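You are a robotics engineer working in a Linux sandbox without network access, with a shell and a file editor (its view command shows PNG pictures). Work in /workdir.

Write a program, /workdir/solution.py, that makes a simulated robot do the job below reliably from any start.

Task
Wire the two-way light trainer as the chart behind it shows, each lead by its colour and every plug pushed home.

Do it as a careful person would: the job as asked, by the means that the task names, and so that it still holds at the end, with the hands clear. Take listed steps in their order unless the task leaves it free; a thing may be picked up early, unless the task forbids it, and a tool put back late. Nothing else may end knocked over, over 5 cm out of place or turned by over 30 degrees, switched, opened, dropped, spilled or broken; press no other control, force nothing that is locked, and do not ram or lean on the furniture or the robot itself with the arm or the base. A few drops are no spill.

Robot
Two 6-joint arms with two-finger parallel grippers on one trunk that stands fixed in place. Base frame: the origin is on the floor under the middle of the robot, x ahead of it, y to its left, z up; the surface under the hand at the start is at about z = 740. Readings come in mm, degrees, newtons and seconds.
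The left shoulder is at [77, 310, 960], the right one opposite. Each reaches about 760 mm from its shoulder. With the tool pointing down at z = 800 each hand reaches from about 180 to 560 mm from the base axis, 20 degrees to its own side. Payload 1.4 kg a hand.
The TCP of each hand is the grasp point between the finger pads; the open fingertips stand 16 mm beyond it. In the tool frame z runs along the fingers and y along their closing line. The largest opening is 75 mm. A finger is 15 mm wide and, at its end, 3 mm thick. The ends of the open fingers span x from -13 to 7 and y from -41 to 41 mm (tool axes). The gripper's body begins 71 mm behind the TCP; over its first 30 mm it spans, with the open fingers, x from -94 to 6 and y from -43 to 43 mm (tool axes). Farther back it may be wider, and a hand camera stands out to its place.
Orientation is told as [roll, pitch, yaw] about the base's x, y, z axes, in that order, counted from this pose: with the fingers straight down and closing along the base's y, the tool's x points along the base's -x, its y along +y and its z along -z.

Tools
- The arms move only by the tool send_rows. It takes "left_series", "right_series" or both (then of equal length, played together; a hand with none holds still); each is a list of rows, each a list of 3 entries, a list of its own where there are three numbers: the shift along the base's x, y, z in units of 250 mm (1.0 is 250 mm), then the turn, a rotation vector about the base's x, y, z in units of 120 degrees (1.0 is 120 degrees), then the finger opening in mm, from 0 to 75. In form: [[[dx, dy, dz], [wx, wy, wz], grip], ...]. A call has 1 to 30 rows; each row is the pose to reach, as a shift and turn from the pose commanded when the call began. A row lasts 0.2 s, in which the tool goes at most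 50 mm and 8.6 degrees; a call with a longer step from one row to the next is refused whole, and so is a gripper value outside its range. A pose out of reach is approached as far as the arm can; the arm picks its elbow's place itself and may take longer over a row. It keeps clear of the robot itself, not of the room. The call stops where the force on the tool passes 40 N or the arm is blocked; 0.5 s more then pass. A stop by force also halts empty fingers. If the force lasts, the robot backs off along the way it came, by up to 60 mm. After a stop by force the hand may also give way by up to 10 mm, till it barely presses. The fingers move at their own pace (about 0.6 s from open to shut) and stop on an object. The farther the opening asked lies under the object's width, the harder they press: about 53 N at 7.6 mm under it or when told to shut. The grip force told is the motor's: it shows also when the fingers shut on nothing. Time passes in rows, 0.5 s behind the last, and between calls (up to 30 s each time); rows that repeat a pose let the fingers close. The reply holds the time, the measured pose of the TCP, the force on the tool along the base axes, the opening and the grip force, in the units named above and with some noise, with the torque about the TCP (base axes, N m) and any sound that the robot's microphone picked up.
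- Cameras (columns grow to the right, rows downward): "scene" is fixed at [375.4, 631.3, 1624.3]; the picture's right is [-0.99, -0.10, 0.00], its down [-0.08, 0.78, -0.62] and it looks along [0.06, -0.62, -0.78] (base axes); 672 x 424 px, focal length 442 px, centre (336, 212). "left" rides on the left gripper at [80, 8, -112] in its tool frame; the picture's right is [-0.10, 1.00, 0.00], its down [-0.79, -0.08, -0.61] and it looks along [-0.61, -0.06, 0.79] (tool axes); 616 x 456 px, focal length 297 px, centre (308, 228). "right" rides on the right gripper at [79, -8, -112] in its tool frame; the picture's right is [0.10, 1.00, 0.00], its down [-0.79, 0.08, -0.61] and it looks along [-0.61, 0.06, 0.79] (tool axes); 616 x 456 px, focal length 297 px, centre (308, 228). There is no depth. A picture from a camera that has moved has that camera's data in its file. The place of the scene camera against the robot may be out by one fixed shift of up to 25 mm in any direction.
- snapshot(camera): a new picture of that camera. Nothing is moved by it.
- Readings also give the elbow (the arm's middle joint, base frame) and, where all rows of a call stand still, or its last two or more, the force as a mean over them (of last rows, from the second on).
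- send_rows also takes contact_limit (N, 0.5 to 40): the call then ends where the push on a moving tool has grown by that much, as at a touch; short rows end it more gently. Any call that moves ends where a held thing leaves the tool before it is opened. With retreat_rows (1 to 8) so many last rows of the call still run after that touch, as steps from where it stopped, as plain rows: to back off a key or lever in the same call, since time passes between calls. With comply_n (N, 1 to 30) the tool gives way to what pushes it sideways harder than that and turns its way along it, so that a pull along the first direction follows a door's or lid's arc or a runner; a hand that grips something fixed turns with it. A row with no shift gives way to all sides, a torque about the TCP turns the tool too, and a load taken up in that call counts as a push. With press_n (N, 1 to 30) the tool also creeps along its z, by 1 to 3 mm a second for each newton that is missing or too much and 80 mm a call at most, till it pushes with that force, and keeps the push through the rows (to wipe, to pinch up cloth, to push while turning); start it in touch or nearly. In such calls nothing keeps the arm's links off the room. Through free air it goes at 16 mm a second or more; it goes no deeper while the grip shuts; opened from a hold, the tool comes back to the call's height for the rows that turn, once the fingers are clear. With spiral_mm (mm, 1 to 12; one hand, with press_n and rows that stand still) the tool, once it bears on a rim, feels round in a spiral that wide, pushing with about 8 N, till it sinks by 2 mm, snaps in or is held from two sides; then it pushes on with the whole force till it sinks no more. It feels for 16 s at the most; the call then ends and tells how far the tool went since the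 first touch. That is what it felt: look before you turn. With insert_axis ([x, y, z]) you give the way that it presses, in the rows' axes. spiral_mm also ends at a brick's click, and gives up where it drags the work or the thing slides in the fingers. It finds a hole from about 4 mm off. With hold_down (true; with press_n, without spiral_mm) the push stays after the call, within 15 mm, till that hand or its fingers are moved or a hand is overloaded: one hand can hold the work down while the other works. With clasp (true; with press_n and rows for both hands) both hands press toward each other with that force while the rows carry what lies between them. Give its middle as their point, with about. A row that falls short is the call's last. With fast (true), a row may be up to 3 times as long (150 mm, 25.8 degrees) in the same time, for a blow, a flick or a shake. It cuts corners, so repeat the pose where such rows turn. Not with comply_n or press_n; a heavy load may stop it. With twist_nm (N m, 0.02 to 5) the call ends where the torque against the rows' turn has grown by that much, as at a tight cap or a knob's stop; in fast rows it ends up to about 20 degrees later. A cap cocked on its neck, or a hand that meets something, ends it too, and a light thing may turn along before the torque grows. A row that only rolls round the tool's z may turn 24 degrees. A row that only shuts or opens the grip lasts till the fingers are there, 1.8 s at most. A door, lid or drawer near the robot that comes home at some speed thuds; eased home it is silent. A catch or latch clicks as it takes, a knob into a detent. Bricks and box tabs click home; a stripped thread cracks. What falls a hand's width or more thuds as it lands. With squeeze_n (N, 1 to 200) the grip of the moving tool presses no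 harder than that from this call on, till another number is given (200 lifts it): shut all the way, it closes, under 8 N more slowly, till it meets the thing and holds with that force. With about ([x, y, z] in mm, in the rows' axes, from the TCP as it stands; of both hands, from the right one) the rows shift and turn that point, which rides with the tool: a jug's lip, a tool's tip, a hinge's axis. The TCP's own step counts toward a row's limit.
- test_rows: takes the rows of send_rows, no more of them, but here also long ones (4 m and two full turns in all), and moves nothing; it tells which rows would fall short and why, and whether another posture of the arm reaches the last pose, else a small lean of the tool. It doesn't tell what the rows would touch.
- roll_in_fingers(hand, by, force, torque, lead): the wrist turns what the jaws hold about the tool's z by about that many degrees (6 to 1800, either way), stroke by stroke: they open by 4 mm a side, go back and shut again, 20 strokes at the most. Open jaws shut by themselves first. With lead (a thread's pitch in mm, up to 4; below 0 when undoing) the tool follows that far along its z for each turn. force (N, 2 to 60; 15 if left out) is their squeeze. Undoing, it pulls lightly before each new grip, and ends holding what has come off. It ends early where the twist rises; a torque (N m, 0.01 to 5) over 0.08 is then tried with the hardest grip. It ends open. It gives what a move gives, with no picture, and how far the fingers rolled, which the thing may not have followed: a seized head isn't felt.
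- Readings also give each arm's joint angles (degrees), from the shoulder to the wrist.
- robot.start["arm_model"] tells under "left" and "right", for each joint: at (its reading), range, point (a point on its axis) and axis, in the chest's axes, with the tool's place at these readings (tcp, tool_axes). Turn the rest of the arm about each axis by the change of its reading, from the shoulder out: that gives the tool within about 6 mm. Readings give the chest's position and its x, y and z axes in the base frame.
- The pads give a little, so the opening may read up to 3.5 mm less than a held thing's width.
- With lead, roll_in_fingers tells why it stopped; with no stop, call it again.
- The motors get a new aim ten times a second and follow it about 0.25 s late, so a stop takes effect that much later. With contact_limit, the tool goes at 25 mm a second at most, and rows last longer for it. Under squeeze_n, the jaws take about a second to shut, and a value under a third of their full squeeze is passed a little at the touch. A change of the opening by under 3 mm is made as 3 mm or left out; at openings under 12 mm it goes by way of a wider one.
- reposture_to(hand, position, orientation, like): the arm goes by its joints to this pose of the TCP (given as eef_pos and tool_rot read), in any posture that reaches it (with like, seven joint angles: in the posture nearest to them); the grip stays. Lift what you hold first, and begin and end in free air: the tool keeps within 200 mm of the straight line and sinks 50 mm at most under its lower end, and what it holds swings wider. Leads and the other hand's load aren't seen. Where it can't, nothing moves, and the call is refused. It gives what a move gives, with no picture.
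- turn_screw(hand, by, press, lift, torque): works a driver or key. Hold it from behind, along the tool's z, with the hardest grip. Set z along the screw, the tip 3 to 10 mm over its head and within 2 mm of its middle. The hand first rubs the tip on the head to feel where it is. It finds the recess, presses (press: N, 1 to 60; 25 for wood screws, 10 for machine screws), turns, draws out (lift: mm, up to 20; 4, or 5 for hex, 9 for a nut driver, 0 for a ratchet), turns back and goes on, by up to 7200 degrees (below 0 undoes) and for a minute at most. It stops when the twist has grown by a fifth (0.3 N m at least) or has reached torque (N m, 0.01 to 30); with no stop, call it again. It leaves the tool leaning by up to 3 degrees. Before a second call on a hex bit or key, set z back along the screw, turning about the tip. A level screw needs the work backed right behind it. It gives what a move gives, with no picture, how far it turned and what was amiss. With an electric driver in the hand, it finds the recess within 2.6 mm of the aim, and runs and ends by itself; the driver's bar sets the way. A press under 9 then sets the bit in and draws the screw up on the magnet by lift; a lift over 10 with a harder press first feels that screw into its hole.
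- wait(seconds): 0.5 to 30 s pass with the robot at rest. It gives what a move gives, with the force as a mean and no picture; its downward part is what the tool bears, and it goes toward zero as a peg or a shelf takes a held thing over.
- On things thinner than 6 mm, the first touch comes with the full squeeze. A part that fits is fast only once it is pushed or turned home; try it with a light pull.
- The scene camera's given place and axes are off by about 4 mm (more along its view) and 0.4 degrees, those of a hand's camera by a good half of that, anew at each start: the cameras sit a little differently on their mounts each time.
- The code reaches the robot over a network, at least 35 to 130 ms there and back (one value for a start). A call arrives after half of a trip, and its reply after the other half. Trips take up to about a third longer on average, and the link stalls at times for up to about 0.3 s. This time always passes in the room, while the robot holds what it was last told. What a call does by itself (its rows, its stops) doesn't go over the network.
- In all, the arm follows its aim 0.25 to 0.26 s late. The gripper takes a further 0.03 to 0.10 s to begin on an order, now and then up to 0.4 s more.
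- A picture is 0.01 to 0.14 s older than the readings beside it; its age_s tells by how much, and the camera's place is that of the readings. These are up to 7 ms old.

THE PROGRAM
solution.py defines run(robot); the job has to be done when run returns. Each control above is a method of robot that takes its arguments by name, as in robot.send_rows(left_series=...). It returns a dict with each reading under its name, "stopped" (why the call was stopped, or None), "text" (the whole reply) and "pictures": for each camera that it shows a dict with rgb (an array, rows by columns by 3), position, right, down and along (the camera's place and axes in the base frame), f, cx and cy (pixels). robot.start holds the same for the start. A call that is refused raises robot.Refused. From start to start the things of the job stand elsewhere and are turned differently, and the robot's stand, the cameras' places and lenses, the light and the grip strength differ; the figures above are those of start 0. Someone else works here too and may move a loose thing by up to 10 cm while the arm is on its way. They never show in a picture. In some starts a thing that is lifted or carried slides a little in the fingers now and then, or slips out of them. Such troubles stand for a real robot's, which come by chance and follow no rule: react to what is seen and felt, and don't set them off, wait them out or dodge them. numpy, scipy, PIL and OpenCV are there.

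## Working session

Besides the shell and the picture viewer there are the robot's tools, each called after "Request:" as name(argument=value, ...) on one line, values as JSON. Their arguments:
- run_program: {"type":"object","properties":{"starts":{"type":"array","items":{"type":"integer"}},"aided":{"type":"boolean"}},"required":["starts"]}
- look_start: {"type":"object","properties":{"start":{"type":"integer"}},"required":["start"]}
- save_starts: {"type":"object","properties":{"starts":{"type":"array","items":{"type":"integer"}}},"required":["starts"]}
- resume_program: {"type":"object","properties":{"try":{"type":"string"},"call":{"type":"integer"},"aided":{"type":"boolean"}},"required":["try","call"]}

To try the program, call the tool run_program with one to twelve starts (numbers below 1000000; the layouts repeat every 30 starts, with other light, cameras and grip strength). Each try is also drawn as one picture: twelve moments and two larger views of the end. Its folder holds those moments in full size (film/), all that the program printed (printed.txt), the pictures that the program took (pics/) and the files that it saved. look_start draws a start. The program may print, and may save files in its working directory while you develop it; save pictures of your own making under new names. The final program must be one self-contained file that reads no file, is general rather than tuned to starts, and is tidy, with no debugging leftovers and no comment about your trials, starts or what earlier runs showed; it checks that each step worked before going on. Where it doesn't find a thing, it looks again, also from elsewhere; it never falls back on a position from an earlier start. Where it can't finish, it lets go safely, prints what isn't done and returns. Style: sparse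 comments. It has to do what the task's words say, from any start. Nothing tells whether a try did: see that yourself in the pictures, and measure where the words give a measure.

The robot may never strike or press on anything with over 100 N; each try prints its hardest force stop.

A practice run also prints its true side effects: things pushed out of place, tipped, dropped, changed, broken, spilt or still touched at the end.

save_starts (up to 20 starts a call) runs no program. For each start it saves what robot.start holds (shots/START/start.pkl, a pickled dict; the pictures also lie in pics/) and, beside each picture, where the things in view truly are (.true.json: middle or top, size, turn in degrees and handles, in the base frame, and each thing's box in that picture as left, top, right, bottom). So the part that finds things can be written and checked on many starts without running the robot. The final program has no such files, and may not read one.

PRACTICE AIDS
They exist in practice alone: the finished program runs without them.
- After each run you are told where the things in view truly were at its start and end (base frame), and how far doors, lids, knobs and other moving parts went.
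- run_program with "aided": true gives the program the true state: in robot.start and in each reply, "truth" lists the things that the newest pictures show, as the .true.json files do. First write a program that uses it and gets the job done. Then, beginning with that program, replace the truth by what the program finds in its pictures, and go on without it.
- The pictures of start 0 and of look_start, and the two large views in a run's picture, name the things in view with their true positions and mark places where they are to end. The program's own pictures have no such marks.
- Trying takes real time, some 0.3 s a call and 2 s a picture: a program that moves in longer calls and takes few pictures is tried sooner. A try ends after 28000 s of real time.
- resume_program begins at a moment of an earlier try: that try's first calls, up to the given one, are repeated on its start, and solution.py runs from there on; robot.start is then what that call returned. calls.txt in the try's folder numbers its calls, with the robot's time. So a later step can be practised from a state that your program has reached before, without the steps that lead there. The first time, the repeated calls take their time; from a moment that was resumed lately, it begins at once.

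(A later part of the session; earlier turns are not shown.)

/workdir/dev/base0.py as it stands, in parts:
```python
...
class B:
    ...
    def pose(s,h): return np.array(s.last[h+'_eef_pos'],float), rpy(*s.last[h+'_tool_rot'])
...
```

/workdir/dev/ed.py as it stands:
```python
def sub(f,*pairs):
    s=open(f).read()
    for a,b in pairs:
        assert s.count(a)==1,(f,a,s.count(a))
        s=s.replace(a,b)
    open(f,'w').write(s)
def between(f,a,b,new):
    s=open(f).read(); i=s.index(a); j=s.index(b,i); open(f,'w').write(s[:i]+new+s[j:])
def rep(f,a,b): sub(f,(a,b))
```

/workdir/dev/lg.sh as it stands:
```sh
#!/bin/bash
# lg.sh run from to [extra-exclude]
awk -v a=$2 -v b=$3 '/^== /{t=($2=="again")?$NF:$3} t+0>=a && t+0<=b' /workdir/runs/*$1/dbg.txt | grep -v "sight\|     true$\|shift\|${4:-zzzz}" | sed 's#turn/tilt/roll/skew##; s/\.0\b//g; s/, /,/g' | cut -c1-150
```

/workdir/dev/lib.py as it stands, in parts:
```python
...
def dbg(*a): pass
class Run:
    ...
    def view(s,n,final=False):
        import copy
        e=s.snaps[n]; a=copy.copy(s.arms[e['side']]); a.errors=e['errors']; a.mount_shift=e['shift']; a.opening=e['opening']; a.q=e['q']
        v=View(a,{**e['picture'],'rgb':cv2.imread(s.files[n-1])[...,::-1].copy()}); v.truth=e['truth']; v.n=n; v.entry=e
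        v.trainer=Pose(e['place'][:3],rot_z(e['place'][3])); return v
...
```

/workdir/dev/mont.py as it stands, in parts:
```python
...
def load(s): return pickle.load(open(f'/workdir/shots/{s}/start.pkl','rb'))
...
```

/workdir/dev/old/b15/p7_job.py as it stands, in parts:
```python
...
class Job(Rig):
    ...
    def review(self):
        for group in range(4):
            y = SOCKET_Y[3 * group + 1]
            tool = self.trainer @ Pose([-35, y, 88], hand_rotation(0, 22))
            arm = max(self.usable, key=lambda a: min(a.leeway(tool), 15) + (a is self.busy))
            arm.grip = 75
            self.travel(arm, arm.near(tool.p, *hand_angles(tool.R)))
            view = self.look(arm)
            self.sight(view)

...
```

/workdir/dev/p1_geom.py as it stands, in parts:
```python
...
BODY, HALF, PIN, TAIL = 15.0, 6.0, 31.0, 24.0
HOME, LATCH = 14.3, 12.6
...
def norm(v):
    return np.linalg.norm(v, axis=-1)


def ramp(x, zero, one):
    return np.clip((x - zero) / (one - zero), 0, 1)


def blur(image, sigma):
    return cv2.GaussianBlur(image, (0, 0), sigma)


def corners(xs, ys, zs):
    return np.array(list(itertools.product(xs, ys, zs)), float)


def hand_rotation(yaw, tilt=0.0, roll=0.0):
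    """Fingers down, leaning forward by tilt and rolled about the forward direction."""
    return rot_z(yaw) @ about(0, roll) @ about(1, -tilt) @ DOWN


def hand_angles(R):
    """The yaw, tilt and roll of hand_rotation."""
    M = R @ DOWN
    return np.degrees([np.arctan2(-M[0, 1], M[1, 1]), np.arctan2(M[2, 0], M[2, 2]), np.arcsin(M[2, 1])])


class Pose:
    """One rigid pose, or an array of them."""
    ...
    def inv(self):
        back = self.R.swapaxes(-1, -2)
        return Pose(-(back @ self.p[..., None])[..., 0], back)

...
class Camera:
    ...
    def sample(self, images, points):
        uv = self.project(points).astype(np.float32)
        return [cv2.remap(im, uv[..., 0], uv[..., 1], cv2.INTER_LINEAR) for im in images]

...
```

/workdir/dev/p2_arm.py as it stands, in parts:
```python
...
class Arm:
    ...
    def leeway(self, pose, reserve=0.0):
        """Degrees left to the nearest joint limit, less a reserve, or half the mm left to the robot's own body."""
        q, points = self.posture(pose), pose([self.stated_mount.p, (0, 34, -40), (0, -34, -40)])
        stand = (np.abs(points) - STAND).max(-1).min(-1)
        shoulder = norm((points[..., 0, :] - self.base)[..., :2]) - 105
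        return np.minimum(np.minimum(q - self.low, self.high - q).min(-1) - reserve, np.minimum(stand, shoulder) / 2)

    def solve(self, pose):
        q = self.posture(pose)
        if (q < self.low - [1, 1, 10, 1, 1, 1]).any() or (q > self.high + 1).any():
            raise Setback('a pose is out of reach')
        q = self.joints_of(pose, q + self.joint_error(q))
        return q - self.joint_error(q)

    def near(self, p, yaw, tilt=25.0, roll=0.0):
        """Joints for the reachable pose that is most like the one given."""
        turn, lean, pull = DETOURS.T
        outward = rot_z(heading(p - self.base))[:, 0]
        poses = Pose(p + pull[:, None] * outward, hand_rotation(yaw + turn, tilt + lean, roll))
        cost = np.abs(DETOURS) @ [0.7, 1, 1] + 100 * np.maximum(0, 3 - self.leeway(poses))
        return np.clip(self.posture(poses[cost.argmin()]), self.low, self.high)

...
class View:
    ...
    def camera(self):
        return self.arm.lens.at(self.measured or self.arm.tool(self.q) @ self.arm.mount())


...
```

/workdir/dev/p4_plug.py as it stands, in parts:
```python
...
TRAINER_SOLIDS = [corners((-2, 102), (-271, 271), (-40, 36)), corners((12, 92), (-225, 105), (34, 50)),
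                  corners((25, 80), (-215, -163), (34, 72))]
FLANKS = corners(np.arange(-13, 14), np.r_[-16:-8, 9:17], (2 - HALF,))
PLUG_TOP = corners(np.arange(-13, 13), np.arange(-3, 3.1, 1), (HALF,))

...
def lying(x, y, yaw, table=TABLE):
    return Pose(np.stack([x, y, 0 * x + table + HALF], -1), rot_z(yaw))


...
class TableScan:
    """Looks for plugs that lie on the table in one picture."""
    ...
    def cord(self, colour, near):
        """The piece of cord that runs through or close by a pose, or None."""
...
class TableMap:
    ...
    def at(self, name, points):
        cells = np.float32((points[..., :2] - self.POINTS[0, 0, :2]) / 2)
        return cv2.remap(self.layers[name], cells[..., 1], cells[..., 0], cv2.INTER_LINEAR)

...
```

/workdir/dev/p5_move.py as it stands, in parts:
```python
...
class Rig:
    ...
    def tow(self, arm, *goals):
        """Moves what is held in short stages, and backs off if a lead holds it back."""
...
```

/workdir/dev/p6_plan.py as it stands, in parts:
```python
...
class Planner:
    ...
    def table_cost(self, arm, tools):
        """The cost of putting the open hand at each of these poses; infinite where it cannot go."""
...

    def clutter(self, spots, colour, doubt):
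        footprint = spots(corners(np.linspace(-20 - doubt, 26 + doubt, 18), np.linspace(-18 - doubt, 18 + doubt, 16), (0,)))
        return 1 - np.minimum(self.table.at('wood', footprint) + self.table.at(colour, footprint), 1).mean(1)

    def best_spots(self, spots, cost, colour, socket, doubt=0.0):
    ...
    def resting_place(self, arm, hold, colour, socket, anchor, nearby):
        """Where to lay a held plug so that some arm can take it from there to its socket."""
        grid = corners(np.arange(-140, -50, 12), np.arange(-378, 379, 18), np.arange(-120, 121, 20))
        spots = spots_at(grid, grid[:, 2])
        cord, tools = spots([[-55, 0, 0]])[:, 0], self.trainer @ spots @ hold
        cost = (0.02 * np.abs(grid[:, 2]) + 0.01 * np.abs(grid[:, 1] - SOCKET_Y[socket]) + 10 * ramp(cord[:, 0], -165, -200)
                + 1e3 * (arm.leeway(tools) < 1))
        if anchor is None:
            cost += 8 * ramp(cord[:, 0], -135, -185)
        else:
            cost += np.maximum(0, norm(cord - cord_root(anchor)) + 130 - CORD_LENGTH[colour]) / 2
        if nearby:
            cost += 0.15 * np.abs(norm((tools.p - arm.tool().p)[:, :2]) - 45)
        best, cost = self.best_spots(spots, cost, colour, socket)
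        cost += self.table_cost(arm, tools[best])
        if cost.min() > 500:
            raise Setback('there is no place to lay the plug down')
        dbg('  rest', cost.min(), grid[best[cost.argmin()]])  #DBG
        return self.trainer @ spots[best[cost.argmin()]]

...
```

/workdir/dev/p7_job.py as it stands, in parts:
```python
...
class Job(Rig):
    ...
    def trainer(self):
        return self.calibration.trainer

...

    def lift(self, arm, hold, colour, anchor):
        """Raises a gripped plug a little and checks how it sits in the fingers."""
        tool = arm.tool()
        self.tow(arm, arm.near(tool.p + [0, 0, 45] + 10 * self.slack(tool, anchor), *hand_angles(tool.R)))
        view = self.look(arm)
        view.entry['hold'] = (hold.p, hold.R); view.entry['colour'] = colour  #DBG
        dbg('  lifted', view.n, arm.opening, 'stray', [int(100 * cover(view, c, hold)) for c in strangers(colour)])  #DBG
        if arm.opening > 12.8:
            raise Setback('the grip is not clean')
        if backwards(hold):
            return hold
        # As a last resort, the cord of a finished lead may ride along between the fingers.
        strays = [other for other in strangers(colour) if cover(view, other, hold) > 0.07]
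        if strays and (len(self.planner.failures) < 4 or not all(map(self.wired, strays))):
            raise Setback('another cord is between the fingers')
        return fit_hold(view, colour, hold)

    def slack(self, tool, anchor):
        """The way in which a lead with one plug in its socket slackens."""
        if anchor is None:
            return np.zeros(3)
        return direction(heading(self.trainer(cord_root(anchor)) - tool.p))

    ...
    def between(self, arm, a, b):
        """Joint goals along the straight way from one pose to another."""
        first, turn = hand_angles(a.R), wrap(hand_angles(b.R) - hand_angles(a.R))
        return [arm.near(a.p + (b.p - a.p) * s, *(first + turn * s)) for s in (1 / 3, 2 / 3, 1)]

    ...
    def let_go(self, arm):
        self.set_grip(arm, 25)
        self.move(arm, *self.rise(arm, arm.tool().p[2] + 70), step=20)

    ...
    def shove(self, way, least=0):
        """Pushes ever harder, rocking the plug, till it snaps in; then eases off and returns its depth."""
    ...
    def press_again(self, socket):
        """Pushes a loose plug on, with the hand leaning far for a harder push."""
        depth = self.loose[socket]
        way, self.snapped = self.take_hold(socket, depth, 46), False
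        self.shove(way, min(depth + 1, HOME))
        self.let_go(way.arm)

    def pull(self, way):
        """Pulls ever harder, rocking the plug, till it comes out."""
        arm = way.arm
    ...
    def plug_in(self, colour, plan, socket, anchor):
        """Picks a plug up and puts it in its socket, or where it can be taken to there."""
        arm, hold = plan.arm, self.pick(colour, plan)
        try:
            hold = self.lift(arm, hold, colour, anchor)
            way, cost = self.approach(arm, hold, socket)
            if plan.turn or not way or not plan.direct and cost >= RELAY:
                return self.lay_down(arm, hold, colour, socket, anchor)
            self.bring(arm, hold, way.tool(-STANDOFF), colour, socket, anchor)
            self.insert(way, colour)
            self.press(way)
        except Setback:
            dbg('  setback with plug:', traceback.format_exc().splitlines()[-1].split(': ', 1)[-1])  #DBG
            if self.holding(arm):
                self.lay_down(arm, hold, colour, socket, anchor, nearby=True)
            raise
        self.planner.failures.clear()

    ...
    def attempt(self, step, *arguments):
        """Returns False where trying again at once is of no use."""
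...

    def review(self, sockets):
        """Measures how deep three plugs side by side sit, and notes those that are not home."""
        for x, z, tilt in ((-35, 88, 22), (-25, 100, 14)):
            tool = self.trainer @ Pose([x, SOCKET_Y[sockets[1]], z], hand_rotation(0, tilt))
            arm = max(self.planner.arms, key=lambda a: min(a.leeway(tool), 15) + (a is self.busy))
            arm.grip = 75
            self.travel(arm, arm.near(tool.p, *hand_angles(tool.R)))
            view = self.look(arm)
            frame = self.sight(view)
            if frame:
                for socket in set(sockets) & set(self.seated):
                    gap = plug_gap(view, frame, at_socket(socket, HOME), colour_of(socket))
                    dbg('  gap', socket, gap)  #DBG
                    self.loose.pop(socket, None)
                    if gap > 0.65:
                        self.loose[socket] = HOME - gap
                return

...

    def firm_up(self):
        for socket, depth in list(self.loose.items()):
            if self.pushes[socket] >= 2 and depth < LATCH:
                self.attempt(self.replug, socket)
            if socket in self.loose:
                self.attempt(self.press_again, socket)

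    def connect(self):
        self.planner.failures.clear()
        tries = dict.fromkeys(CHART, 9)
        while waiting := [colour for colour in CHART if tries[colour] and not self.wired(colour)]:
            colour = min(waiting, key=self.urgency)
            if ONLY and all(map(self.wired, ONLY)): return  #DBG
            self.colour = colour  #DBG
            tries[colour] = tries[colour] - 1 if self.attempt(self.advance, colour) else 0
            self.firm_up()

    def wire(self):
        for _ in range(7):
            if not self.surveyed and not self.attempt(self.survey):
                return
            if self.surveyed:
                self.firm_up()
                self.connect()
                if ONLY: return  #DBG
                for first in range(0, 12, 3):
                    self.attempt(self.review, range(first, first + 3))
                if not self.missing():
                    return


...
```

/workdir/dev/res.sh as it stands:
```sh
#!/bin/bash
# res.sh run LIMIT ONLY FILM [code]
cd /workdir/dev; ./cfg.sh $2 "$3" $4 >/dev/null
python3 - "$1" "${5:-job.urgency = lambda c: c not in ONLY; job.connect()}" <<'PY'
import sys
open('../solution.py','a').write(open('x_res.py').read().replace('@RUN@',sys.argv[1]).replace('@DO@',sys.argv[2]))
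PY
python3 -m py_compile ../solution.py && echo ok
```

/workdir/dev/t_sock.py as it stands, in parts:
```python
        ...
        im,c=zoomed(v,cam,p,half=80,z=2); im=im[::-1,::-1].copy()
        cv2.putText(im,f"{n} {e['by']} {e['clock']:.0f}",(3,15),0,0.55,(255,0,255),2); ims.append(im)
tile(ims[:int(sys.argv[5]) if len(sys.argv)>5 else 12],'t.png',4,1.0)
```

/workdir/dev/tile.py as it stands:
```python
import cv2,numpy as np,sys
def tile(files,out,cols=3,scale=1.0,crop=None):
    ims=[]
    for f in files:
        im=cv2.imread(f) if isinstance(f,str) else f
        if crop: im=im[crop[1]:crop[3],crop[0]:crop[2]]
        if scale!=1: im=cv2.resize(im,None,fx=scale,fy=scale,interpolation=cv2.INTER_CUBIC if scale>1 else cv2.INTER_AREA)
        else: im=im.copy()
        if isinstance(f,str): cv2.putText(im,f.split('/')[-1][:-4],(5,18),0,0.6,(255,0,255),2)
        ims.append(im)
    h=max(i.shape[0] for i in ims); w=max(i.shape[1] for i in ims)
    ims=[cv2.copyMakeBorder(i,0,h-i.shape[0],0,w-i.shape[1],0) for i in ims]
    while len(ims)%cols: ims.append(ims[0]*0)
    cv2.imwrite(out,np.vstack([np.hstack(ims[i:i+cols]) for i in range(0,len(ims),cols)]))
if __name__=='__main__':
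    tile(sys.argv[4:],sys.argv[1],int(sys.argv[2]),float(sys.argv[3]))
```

View /workdir/dev/t.png

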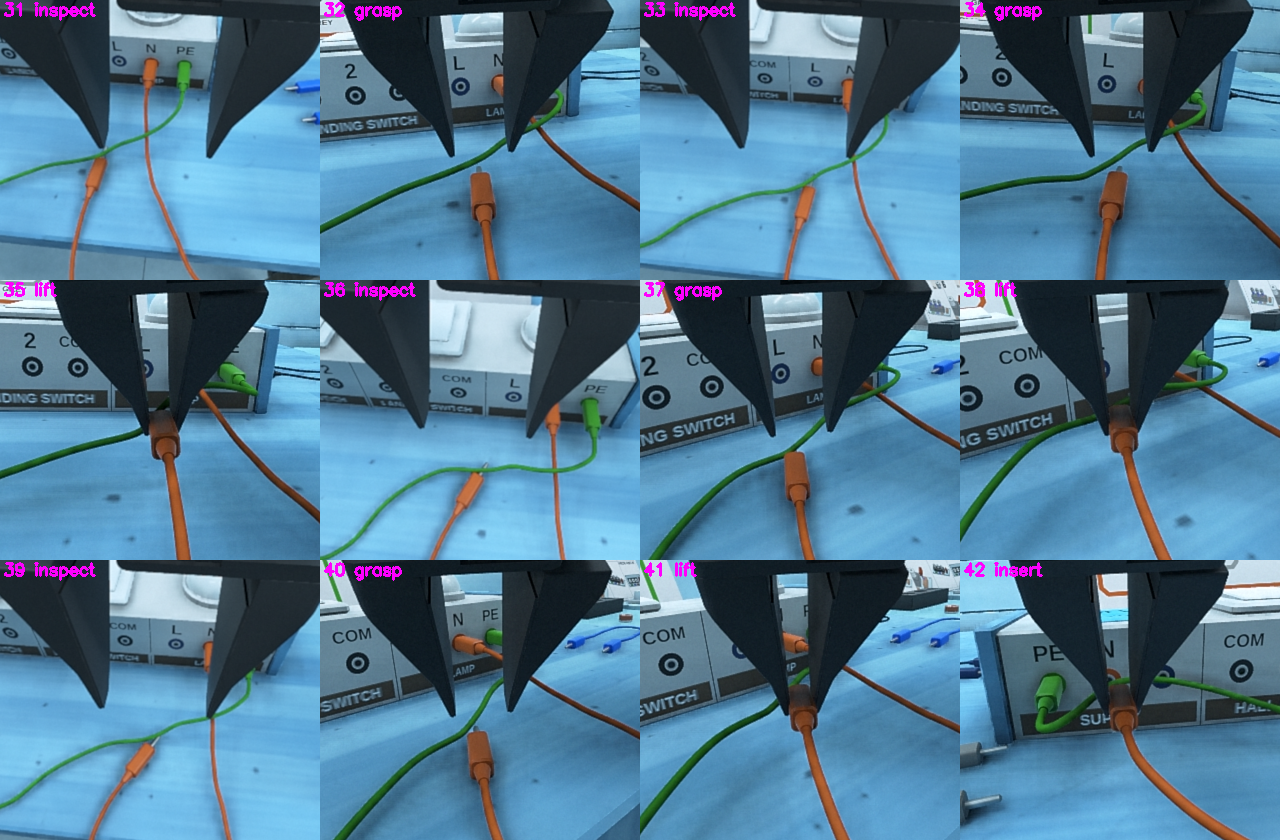

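```bash
cd /workdir/dev && cat > t_pick.py <<'E'
# t_pick.py run t0 t1 [by,...] : middles of the pictures taken while picking
from lib import *
r=Run(sys.argv[1]); a,b=map(float,sys.argv[2:4]); by=sys.argv[4].split(',') if len(sys.argv)>4 else None
ims=[]
for n,e in r.snaps.items():
    if a<e['clock']<b and (not by or e['by'] in by):
        im=r.view(n).rgb[60:340,148:468][::-1,::-1,::-1].copy()
        cv2.putText(im,f"{n} {e['by']} {e['clock']:.0f}",(3,15),0,0.55,(255,0,255),2); ims.append(im)
tile(ims[:16],'t.png',4,1.0)
E
./lg.sh 042_start306 790 965 "crept" | head -60; python3 t_pick.py 042_start306 795 930
```

```text
== orange 797.6 [0,5,7,9,10,11]
  scan 85 orange 0.73/0.00@[-68,58,85]
 plan orange 8 right 15.7 15.7 0 [-67.8,58.3] 84.9  0 25 -16 -10 True
  scan 86 orange 0.66/0.19@[-68,61,65]
  touch [-0.2,-0.9,0.7] gap 0.5 F [-3.2,-1.7,8.4]
  grip 11.2
  lifted 87 11.2 stray [0,0]
   hold [-14.1,9.8,26] 100
  rest 1.3 [-80,-18,0]
== orange 828.5 [0,5,7,9,10,11]
  scan 88 orange 0.79/0.00@[-70,-13,23]
 plan orange 8 right 2.2 2.2 0 [-70.2,-12.8] 23.5  0 34 0 0 True
  scan 89 orange 0.61/0.09@[-65,-8,19]
    relieved [-0.3,-0.9,6.8] 0.3
  touch [-0.6,1.2,0.3] gap -0 F [-0.3,-0.9,6.8]
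  grip 16
  lifted 90 16 stray [0,0]
  setback with plug: the grip is not clean
  rest 4 [-92,0,20]
    relieved [-1.2,-0.8,6.6] 0.3
  SETBACK the grip is not clean
== orange 857.1 [0,5,7,9,10,11]
  scan 91 orange 0.83/0.00@[-98,-7,42]
 plan orange 8 right 0.4 0.4 0 [-98.4,-7.3] 41.5  0 34 0 0 True
  scan 92 orange 0.64/0.29@[-95,-1,34]
    relieved [-0.1,-0.9,6.7] 0.1
  touch [-0.6,0.7,0.3] gap 0.2 F [-0.1,-0.9,6.7]
  grip 15.4
  lifted 93 15.4 stray [0,0]
  setback with plug: the grip is not clean
  rest 3.6 [-68,-18,0]
  SETBACK the grip is not clean
== orange 885.6 [0,5,7,9,10,11]
  scan 94 orange 0.77/0.00@[-79,-18,20]
 plan orange 8 right 16.6 16.6 0 [-78.6,-17.6] 19.9  0 34 -8 10 True
  scan 95 orange 0.69/0.09@[-73,-12,13]
    relieved [-0.1,-0.9,8.5] 0
  touch [-1.8,0.5,0.2] gap 0.1 F [-0.1,-0.9,8.5]
  grip 16
  lifted 96 15.7 stray [0,0]
  setback with plug: the grip is not clean
  rest 4.6 [-92,0,20]
    relieved [-0.6,0.4,7] 0.3
  SETBACK the grip is not clean
== orange 914 [0,5,7,9,10,11]
  scan 97 orange 0.83/0.00@[-99,-2,38]
 plan orange 8 right 16.6 16.6 0 [-98.7,-2.4] 37.7  0 34 8 -10 True
  scan 98 orange 0.62/0.19@[-95,0,41]
    relieved [-0.8,-0.1,7.4] 0.2
  touch [0.2,-0.6,-0] gap -0.3 F [-0.8,-0.1,7.4]
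  grip 16
  lifted 99 16 stray [0,0]
  setback with plug: the grip is not clean
  rest 4.4 [-68,-18,0]
  SETBACK the grip is not clean
== orange 942.5 [0,5,7,9,10,11]
  scan 100 orange 0.76/0.00@[-76,-17,18]
 plan orange 8 right 25.1 25.1 0 [-75.8,-16.8] 17.8  0 34 0 -20 True
  scan 101 orange 0.62/0.02@[-71,-17,34]
    relieved [0.5,-0.4,7.3] 0.4
```

View /workdir/dev/t.png

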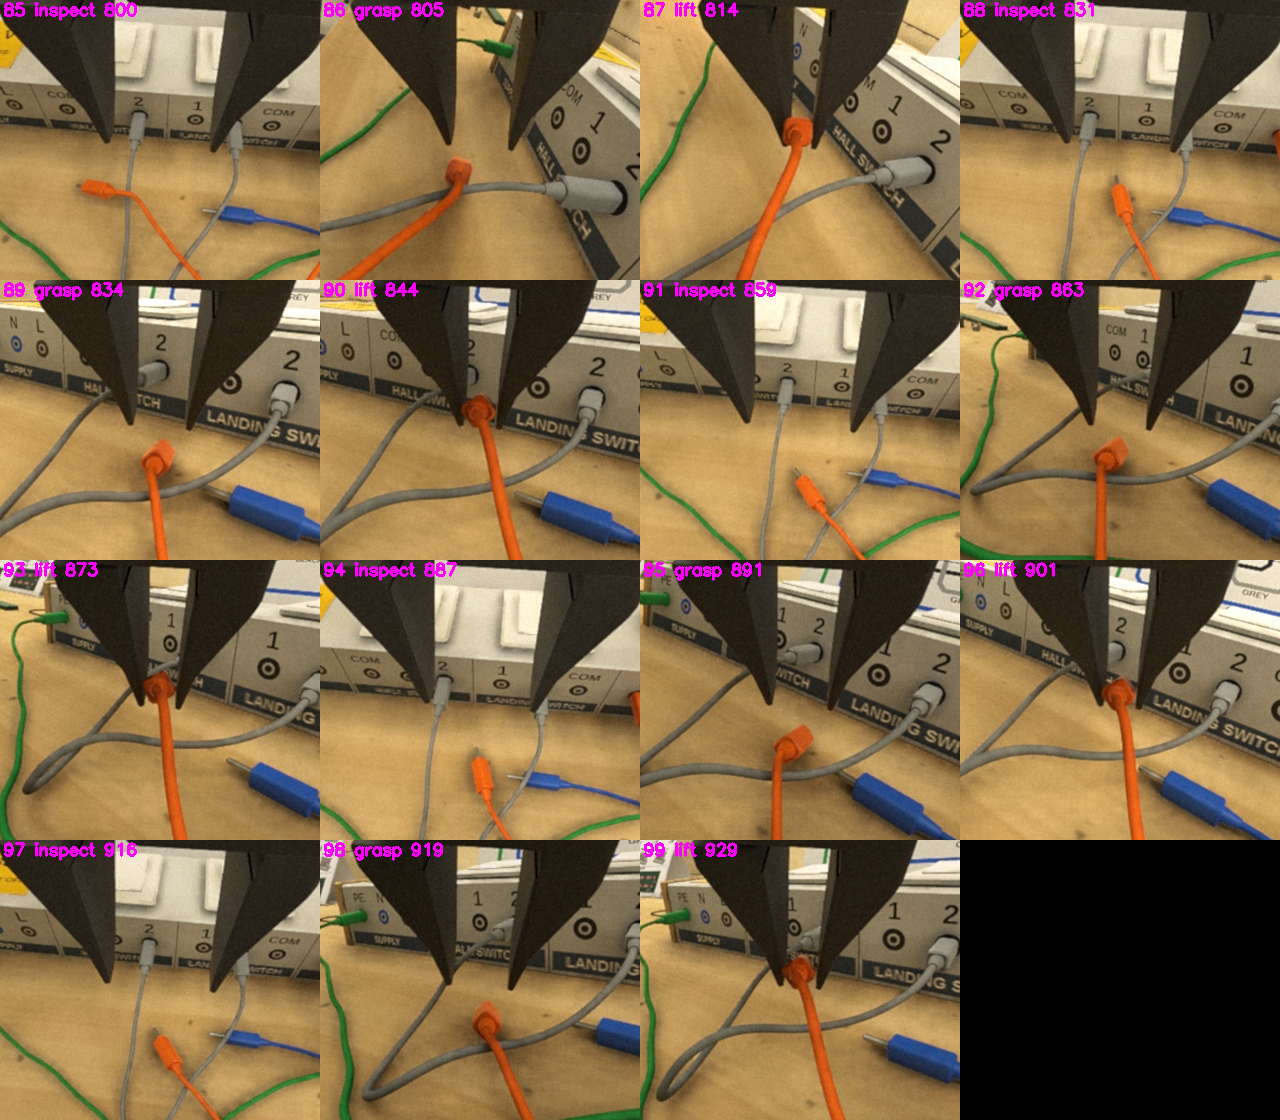

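```bash
cd /workdir/dev && ./lg.sh 042_start307 520 620 "crept\|scan" | head -50; echo; ./lg.sh 042_start302 650 700 "crept\|scan" | head -42;  python3 t_pick.py 042_start302 655 800
```

```text
== blue 525.7 [0,5,7,8,9,10,11]
 plan blue 1 left 27.3 24.5 0 [-51.7,-237] -34  0 42 0 10 True
  touch [4.8,-1,1.8] gap 1.8 F [2,-1.4,1.6]
  grip 11.2
  lifted 59 10.8 stray [58,0]
  setback with plug: another cord is between the fingers
  rest 7.7 [-104,-234,-40]
  !! lag [2.9,1,0.6,2.8,-4.8,0.4] q [62.2,55,76.1,4.9,109.1,18.2] F [6.9,0.9,0.9]
  SETBACK the hand is held back
== blue 558.6 [0,5,7,8,9,10,11]
 plan blue 1 left 9.1 9.1 11.199999809265137 [-71.6,-218.4] -47.1  0 34 8 0 True
  touch [0.6,-1.7,0.9] gap 0.9 F [-1.6,1.5,3.3]
  grip 11.2
  lifted 62 11.2 stray [33,0]
  setback with plug: another cord is between the fingers
  rest 6.1 [-104,-234,-40]
  !! lag [2.4,1,0.5,1.4,-3.8,0.3] q [61.4,59.5,63,21.7,105.5,19.5] F [4.1,1,-0.2]
  SETBACK the hand is held back
== blue 585.2 [0,5,7,8,9,10,11]
 plan blue 1 left 19.2 19.2 34 [-76.7,-215.3] -39.7  0 34 0 10 True
 tug 21.5 left [-140.8,-169.4] [-106.2,158.7] [-100,80] -85.5
  touch [-0.1,1,-1.2] gap 0.5 F [2.7,-2.1,6.5]
  grip 1.8
  !! caught [-1.9,-0.5,1.8,6.4,4.4,-1.2] F [2,-8,-1.2]
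  SETBACK a lead is caught
== blue 612.2 [0,5,7,8,9,10,11]
 plan blue 1 left 0.4 0.4 23.299999237060547 [-95.6,-23.9] -28.6  0 34 0 0 True
  touch [5.4,-0.1,3.4] gap 3.4 F [-2.1,2.1,8.5]
  grip 10.8
  lifted 67 10.8 stray [16,0]
   hold [-2,-0.8,-0.8] 89
   hold [0.5,0.6,-0.7] 79
  seen [-14.6,-1.8,1.9] []
   met (0,0.8) [2.4,0.9,-3] F [-4.5,-0.2,1.4]
   tried [4.3,2.1,-1.4] F [-7.4,-1,-1.1]
   met (0,0.8) [1.8,1.6,-3.6] F [-5.6,0.5,1.3]
   tried [3.8,2.4,-2.2] F [-13.1,1,1.7]
   met (0,3.5) [2.8,-0,3] F [-5.2,-0.6,2.5]
   tried [12.6,0.5,4.7] F [-12.3,1.2,3.5]
   push 17 [17,1.1,4.3] F [-23,0.6,5.9] 0.3 False
   push 22 [18,1.9,5] F [-29.9,-0.2,4.7] 0.5 False
   push 25.5 [18.7,2.1,5.2] F [-33.6,-0.8,7.7] 0.5 False
   eased [12,-1.7,2.6] F [0.4,-0.3,0.2]

== grey 657.7 [0,1,4,6,7,10,11]
 plan grey 5 right 0.4 0.4 13 [-109.2,80.3] 58.6  0 34 0 0 True
  touch [2,-0.3,3.9] gap 3.9 F [-1.4,-2,7.2]
  grip 11
  lifted 68 11 stray [0,0,0]
   hold [-4.8,-1,4.8] 68
   hold [-0.5,-0.1,-2.1] 67
  seen [-17.6,0.2,6.5] []
   met (0,0.8) [3.6,-0.7,-5.4] F [-3.6,-1.1,-2.2]
   tried [7.2,-2.3,-5] F [-12.1,0.2,-0.8]
   met (0,0.8) [1.6,-1,-3.4] F [-5.4,-1.3,2.6]
   tried [4.2,-2.3,-2.9] F [-12.8,0.6,1.6]
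   met (0,3.5) [1.5,-0.6,-3.1] F [-2.4,-0.1,0.2]
   tried [3.7,-2,-2.6] F [-11,0.7,2]
   met (0,-2) [1.8,-0.7,-3.5] F [-8.5,-2.9,3.3]
   tried [4.2,-2.4,-2.5] F [-12,-0,0.9]
   hold [-1.1,-0.6,0.2] 71
  seen [-20.3,-7.3,-11.4] []
   met (0,0.8) [-0.9,-0.1,-4] F [-6.8,-2.6,0.2]
   tried [1.5,-1.5,-3.2] F [-11.1,2.4,2.3]
   met (0,0.8) [1,-1.2,-3.8] F [-6,-1.2,0.9]
   tried [3.3,-2.2,-2.5] F [-10.8,0.2,0.2]
   met (0,6) [1.2,-0.8,0.7] F [-3.3,0.8,1.8]
   tried [3.5,-2.3,1.2] F [-11.4,0.1,1.7]
   met (-2.5,1) [1.1,-3.5,-1.9] F [-5.7,-1.6,1.6]
   tried [3.5,-4.6,-1.2] F [-14.1,-1.8,2.3]
   met (2.5,1) [1.1,2,-3.6] F [-6.3,-1.2,1.4]
   tried [3.9,0.6,-3.3] F [-11,1,1.2]
   met (0,-4.5) [3.7,-2.7,-6.4] F [-3.2,-0.6,0.5]
   tried [6.3,-4.3,-5.4] F [-11.3,0.1,-1.1]
  setback with plug: the pin does not find the socket
  rest 1.7 [-104,18,0]
    relieved [-0.9,0.1,5.4] 0.5
  SETBACK the pin does not find the socket
```

View /workdir/dev/t.png

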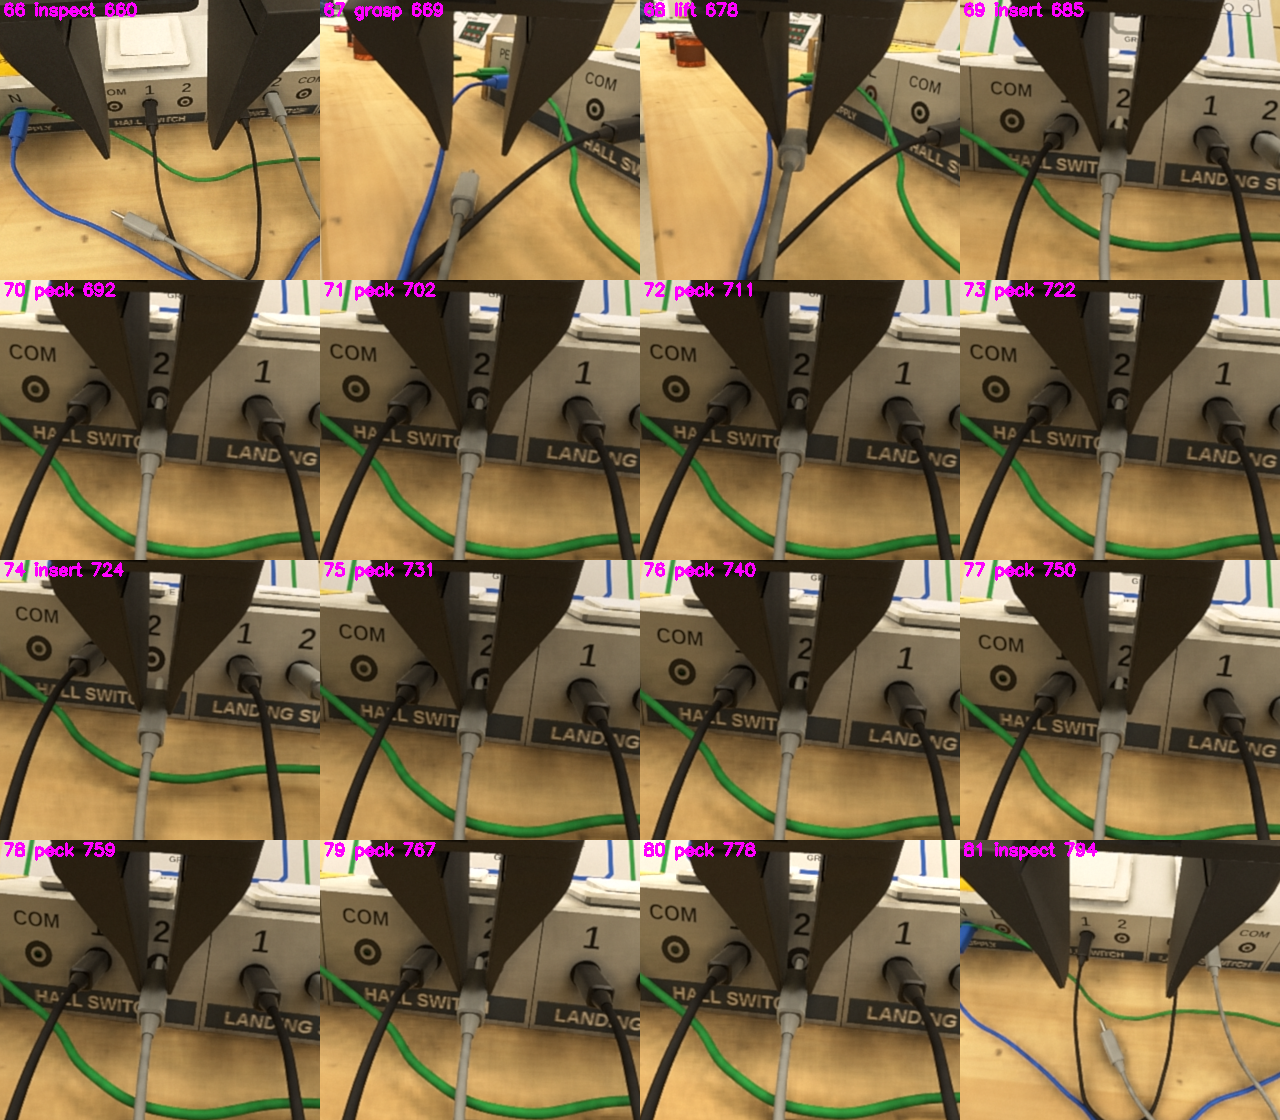

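```bash
cd /workdir/dev && cat > t_foul.py <<'E'
from lib import *
P=corners(np.arange(8,41,2),np.r_[-15:-8:2,9:16:2],(2-HALF,))
res=[];ims=[]
for d in sorted(glob.glob('/workdir/runs/04[02]_*')+glob.glob('/workdir/runs/03[59]_*')):
    r=Run(d.split('/')[-1]); stray={}
    for l in open(d+'/dbg.txt'):
        if l.startswith('  lifted'): stray[int(l.split()[1])]=max(eval(l.split('stray')[1]))
    for n,s in stray.items():
        e=r.snaps[n]; g=r.snaps[n-1]
        if not g.get('scans') or not g['scans'][0][3]: continue
        target=g['scans'][0][1]
        for m in range(n-2,max(n-6,0),-1):
            f=[x for sc in r.snaps[m].get('scans',[]) for x in sc[3] if norm(x[1]-target)<1 and r.snaps[m]['by']=='inspect']
            if f: break
        if not f: continue
        v=r.view(m); sc=TableScan(v,v.trainer,TRAINER_SOLIDS); pose=lying(*f[0][1][:2],f[0][2])
        w,fr=sc.camera.sample([blur(sc.wood,0.6),sc.free],pose(P)[None])
        res.append((((1-w)*fr).sum()/(fr.sum()+10),fr.mean(),s,d.split('/')[-1],n))
pickle.dump(res,open('foul.pkl','wb'))
a=np.array([x[:3] for x in res])
print(len(a),'stray',np.sort((100*a[a[:,2]>7,0]).astype(int)))
print('others',np.percentile(100*a[a[:,2]<=7,0],[30,50,60,70,80,90,95]))
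E
python3 t_foul.py
```

```text
568 stray [ 0  1  2  4  5  8 11 11 12 14 15 18 19 21 22 22 22 22 22 22 22 23 24 24 26 28 28 29 38 44]
others [ 0.7  2.   2.7  3.5  5.4 13.2 20.6]
```

```bash
cd /workdir/dev && python3 - <<'E'
from ed import rep, between
rep('p4_plug.py',"PLUG_TOP =","PIN_FLANKS = corners(np.arange(8, 41, 2), np.r_[-15:-8:2, 9:16:2], (2 - HALF,))\nPLUG_TOP =")
f='p7_job.py'
rep(f,'''    def lift(self, arm, hold, colour, anchor):
        """Raises a gripped plug a little and checks how it sits in the fingers."""
        tool = arm.tool()
        self.tow(arm, arm.near(tool.p + [0, 0, 45] + 10 * self.slack(tool, anchor), *hand_angles(tool.R)))
''','''    def way_up(self, plan, anchor):
        """Joint goals that raise a gripped plug; where a cord may lie on its pin, backwards and nose down."""
        arm, tool, back = plan.arm, plan.arm.tool(), -plan.target.R[:, 0]
        yaw, tilt, roll = hand_angles(tool.R)
        bare = self.planner.table.at('wood', (self.trainer.inv() @ plan.target)(PIN_FLANKS)[None]).mean()
        if not plan.turn and (bare < 0.93 or len(self.planner.failures) > 1):
            for far, dip in ((32, 22), (32, 0), (20, 10)):
                tools = Pose(tool.p + [far * back + [0, 0, 3], (far + 10) * back + [0, 0, 45]],
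                             hand_rotation(yaw, tilt - np.array([0, dip]), roll))
                if self.planner.table_cost(arm, tools).max() < 25:
                    dbg('  back out', bare * 100, far, dip)  #DBG
                    return [arm.solve(tools[0]), arm.solve(tools[0]), arm.solve(tools[1])]
        return [arm.near(tool.p + [0, 0, 45] + 10 * self.slack(tool, anchor), yaw, tilt, roll)]

    def lift(self, plan, hold, colour, anchor):
        """Raises a gripped plug a little and checks how it sits in the fingers."""
        arm = plan.arm
        self.tow(arm, *self.way_up(plan, anchor))
''')
rep(f,"hold = self.lift(arm, hold, colour, anchor)","hold = self.lift(plan, hold, colour, anchor)")
between(f,"    def firm_up(self):","    def connect(self):",'''    def firm_up(self):
        """Presses loose plugs again. One that stays out comes out with its like beside it, as they may pinch one cord."""
        for _ in range(3):
            unlatched = [socket for socket, depth in self.loose.items() if depth <= LATCH]
            jammed = [socket for socket in unlatched if self.pushes[socket] >= 2]
            for socket in unlatched:
                if any(abs(socket - other) <= 2 for other in jammed):
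                    self.attempt(self.replug, socket)
            for socket in list(self.loose):
                if socket in self.loose:
                    self.attempt(self.press_again, socket)

''')
rep(f,'''        self.shove(way, min(depth + 1, HOME))
        self.let_go(way.arm)
''','''        self.shove(way, min(depth + 1, HOME))
        self.let_go(way.arm)
        if depth <= LATCH and not self.snapped:
            self.review(socket // 3)
''')
rep(f,'''    def review(self, sockets):
        """Measures how deep three plugs side by side sit, and notes those that are not home."""
''','''    def review(self, group):
        """Measures how deep the three plugs of a group sit, and notes those that are not home."""
        sockets = range(3 * group, 3 * group + 3)
''')
rep(f,'''                for first in range(0, 12, 3):
                    self.attempt(self.review, range(first, first + 3))
''','''                for group in range(4):
                    self.attempt(self.review, group)
''')
f='p6_plan.py'
rep(f,'''    def clutter(self, spots, colour, doubt):
        footprint = spots(corners(np.linspace(-20 - doubt, 26 + doubt, 18), np.linspace(-18 - doubt, 18 + doubt, 16), (0,)))
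        return 1 - np.minimum(self.table.at('wood', footprint) + self.table.at(colour, footprint), 1).mean(1)
''','''    def taken(self, points, colour):
        return 1 - np.minimum(self.table.at('wood', points) + self.table.at(colour, points), 1)

    def clutter(self, spots, colour, doubt):
        footprint = spots(corners(np.linspace(-20 - doubt, 26 + doubt, 18), np.linspace(-18 - doubt, 18 + doubt, 16), (0,)))
        return self.taken(footprint, colour).mean(1)

    def propping(self, spots, colour):
        """How much a plug's cord would rest on others that are still high, close to their sockets."""
        behind = spots(corners(np.arange(-76, -20, 4), (-6, 0, 6), (0,)))
        return (self.taken(behind, colour) * ramp(behind[..., 0], -150, -110)).mean(1)
''')
rep(f,'''                + 1e3 * (arm.leeway(tools) < 1))
        if anchor is None:
            cost += 8''','''                + 80 * self.propping(spots, colour) + 1e3 * (arm.leeway(tools) < 1)
                + sum(5 * ramp(norm(tools.p - failed.target.p), 45, 25) for failed in self.failures[:-1]))
        if anchor is None:
            cost += 8''')
E
./res.sh 042_start302 420 "('blue',)" False; grep -n " 23[5-9]\.\| 27[4-7]\." ../runs/042_start302/calls.txt | cut -c1-80; grep -n " 82[7-9]\.\| 79[6-8]\." ../runs/042_start306/calls.txt | cut -c1-80;  grep -n " 52[4-6]\." ../runs/042_start307/calls.txt | cut -c1-80; grep -n " 118[7-9]\.\| 117[0-9]\." ../runs/042_start302/calls.txt | cut -c1-80
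```

```text
ok
148:148 235.1 s send_rows
149:149 237.5 s send_rows
171:171 274.5 s send_rows
172:172 275.9 s send_rows
507:507 796.0 s send_rows
508:508 797.6 s send_rows
530:530 828.5 s send_rows
326:326 524.1 s send_rows
327:327 525.7 s send_rows
738:738 1171.1 s send_rows
739:739 1174.3 s send_rows
740:740 1177.3 s send_rows
741:741 1177.4 s snapshot
742:742 1179.2 s send_rows
743:743 1179.3 s snapshot
747:747 1188.6 s send_rows
748:748 1188.7 s snapshot
```

Request:
resume_program(try="042_start302", call=172)

```text
start 302: the program ran to its end; ended at 369 s after 62 calls; force stops 0; side effects: none; picture: runs/043_start302/film.png
truly, at the start (base frame, mm): brown patch lead middle [714.0, 418.0, 743.0]; brown plug middle [721.0, 313.0, 746.0], turned 171.0 degrees; brown plug middle [676.0, 320.0, 746.0], turned 171.0 degrees; black patch lead middle [665.0, -444.0, 743.0]; black plug middle [659.0, -338.0, 746.0], turned -9.0 degrees; black plug middle [704.0, -346.0, 746.0], turned -9.0 degrees; grey patch lead middle [457.0, 354.0, 743.0]; grey plug middle [499.0, 257.0, 746.0], turned -169.0 degrees; grey plug middle [454.0, 248.0, 746.0], turned -169.0 degrees; orange patch lead middle [536.0, -492.0, 743.0]; orange plug middle [489.0, -397.0, 746.0], turned 14.0 degrees; orange plug middle [533.0, -386.0, 746.0], turned 14.0 degrees; blue patch lead middle [425.0, -364.0, 742.0]; blue plug middle [369.0, -220.0, 746.0], turned 13.0 degrees; blue plug middle [414.0, -210.0, 746.0], turned 13.0 degrees; green patch lead middle [364.0, 319.0, 742.0]
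truly, at the end (base frame, mm): brown patch lead middle [714.0, 418.0, 743.0]; brown plug middle [721.0, 313.0, 746.0], turned 171.0 degrees; brown plug middle [676.0, 320.0, 746.0], turned 171.0 degrees; grey patch lead middle [457.0, 354.0, 743.0]; grey plug middle [499.0, 257.0, 746.0], turned -169.0 degrees; grey plug middle [454.0, 248.0, 746.0], turned -169.0 degrees; orange patch lead middle [536.0, -492.0, 743.0]; orange plug middle [489.0, -397.0, 746.0], turned 14.0 degrees; orange plug middle [533.0, -386.0, 746.0], turned 14.0 degrees; blue patch lead middle [405.0, -23.0, 757.0]; blue plug middle [513.0, 169.0, 780.0], turned -90.0 degrees; blue plug middle [513.0, -209.0, 780.0], turned -90.0 degrees; green patch lead middle [408.0, -17.0, 756.0]; green plug middle [513.0, 205.0, 780.0], turned -90.0 degrees; brown banded coil middle [430.0, 544.0, 766.0], turned -90.0 degrees; wing nut middle [502.0, 525.0, 749.0], turned -90.0 degrees
```

```bash
cd /workdir/dev && ./lg.sh 043_start302 0 2000 "crept" | head -30; python3 t_pick.py 043_start302 0 350
```

```text
== blue 277.1 [0,10,11]
  scan 1 blue 0.72/0.02@[-83,-120,-24]
 plan blue 1 left 0.4 0.4 0 [-83.1,-120.1] -24.1  0 34 0 0 True
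  scan 2 blue 0.79/0.00@[-79,-123,-24]
  touch [-0.9,-0.5,1.8] gap 1.7 F [-2.5,3.7,7.3]
  grip 11
  back out 77.0999984741211 32 0
  lifted 3 11 stray [20,0]
  setback with plug: another cord is between the fingers
  rest 4.3 [-116,-72,-40]
  SETBACK another cord is between the fingers
== blue 315 [0,10,11]
  scan 4 blue 0.71/0.03@[-107,-60,25]
 plan blue 1 left 0.4 0.4 0 [-107.2,-59.6] 24.6  0 34 0 0 True
  scan 5 blue 0.71/0.16@[-111,-59,25]
  touch [-2.2,0.3,0.1] gap 0 F [-1.6,0.5,4.6]
  grip 11
  back out 97.5 32 22
  lifted 6 11 stray [0,0]
   hold [-1.2,-0.6,0.6] 111
   hold [0.1,0.3,-0.2] 97
  seen [-14,-2.6,5.8] []
   met (0,0.8) [9.2,0.3,0.4] F [-2.3,1,0.9]
   tried [17.5,1.8,1.5] F [-10.1,0.7,-0]
  !! 351.4 None snap
   push 17 [23.4,2.5,3] F [-14.4,-0.3,-0.9] 0.3 True
   push 24 [25.4,3.7,3.8] F [-23.1,0.9,0.9] 0.4 True
   eased [19.1,-1.8,-0] F [-0.1,0.8,-0.4]
```

View /workdir/dev/t.png

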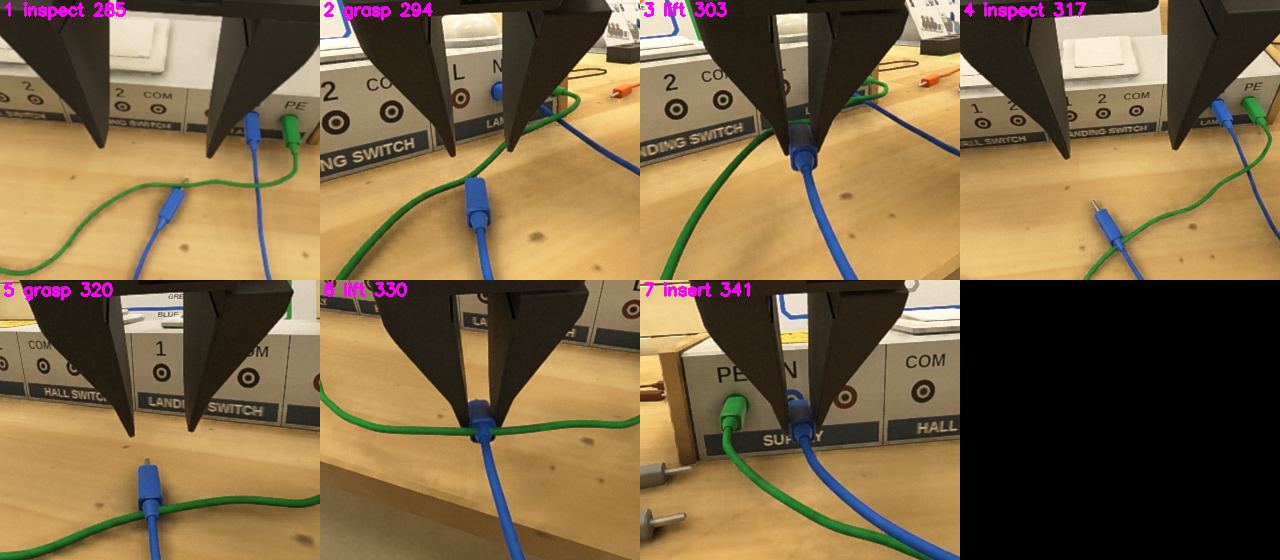

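```bash
cd /workdir/dev && python3 - <<'E'
from lib import *
res=[x for x in pickle.load(open('foul.pkl','rb')) if x[2]>7]
ims=[]
for f,_,s,name,n in res:
    r=Run(name); im=r.view(n).rgb[120:280,228:388][::-1,::-1,::-1].copy(); im=cv2.resize(im,None,fx=1.35,fy=1.35,interpolation=cv2.INTER_CUBIC)
    cv2.putText(im,f"{name[1:3]}/{name[9:]} {r.snaps[n]['clock']:.0f} s{s}",(3,15),0,0.5,(255,0,255),2); ims.append(im)
tile(ims,'t.png',6,1.0)
E
```

```text
(no output)
```

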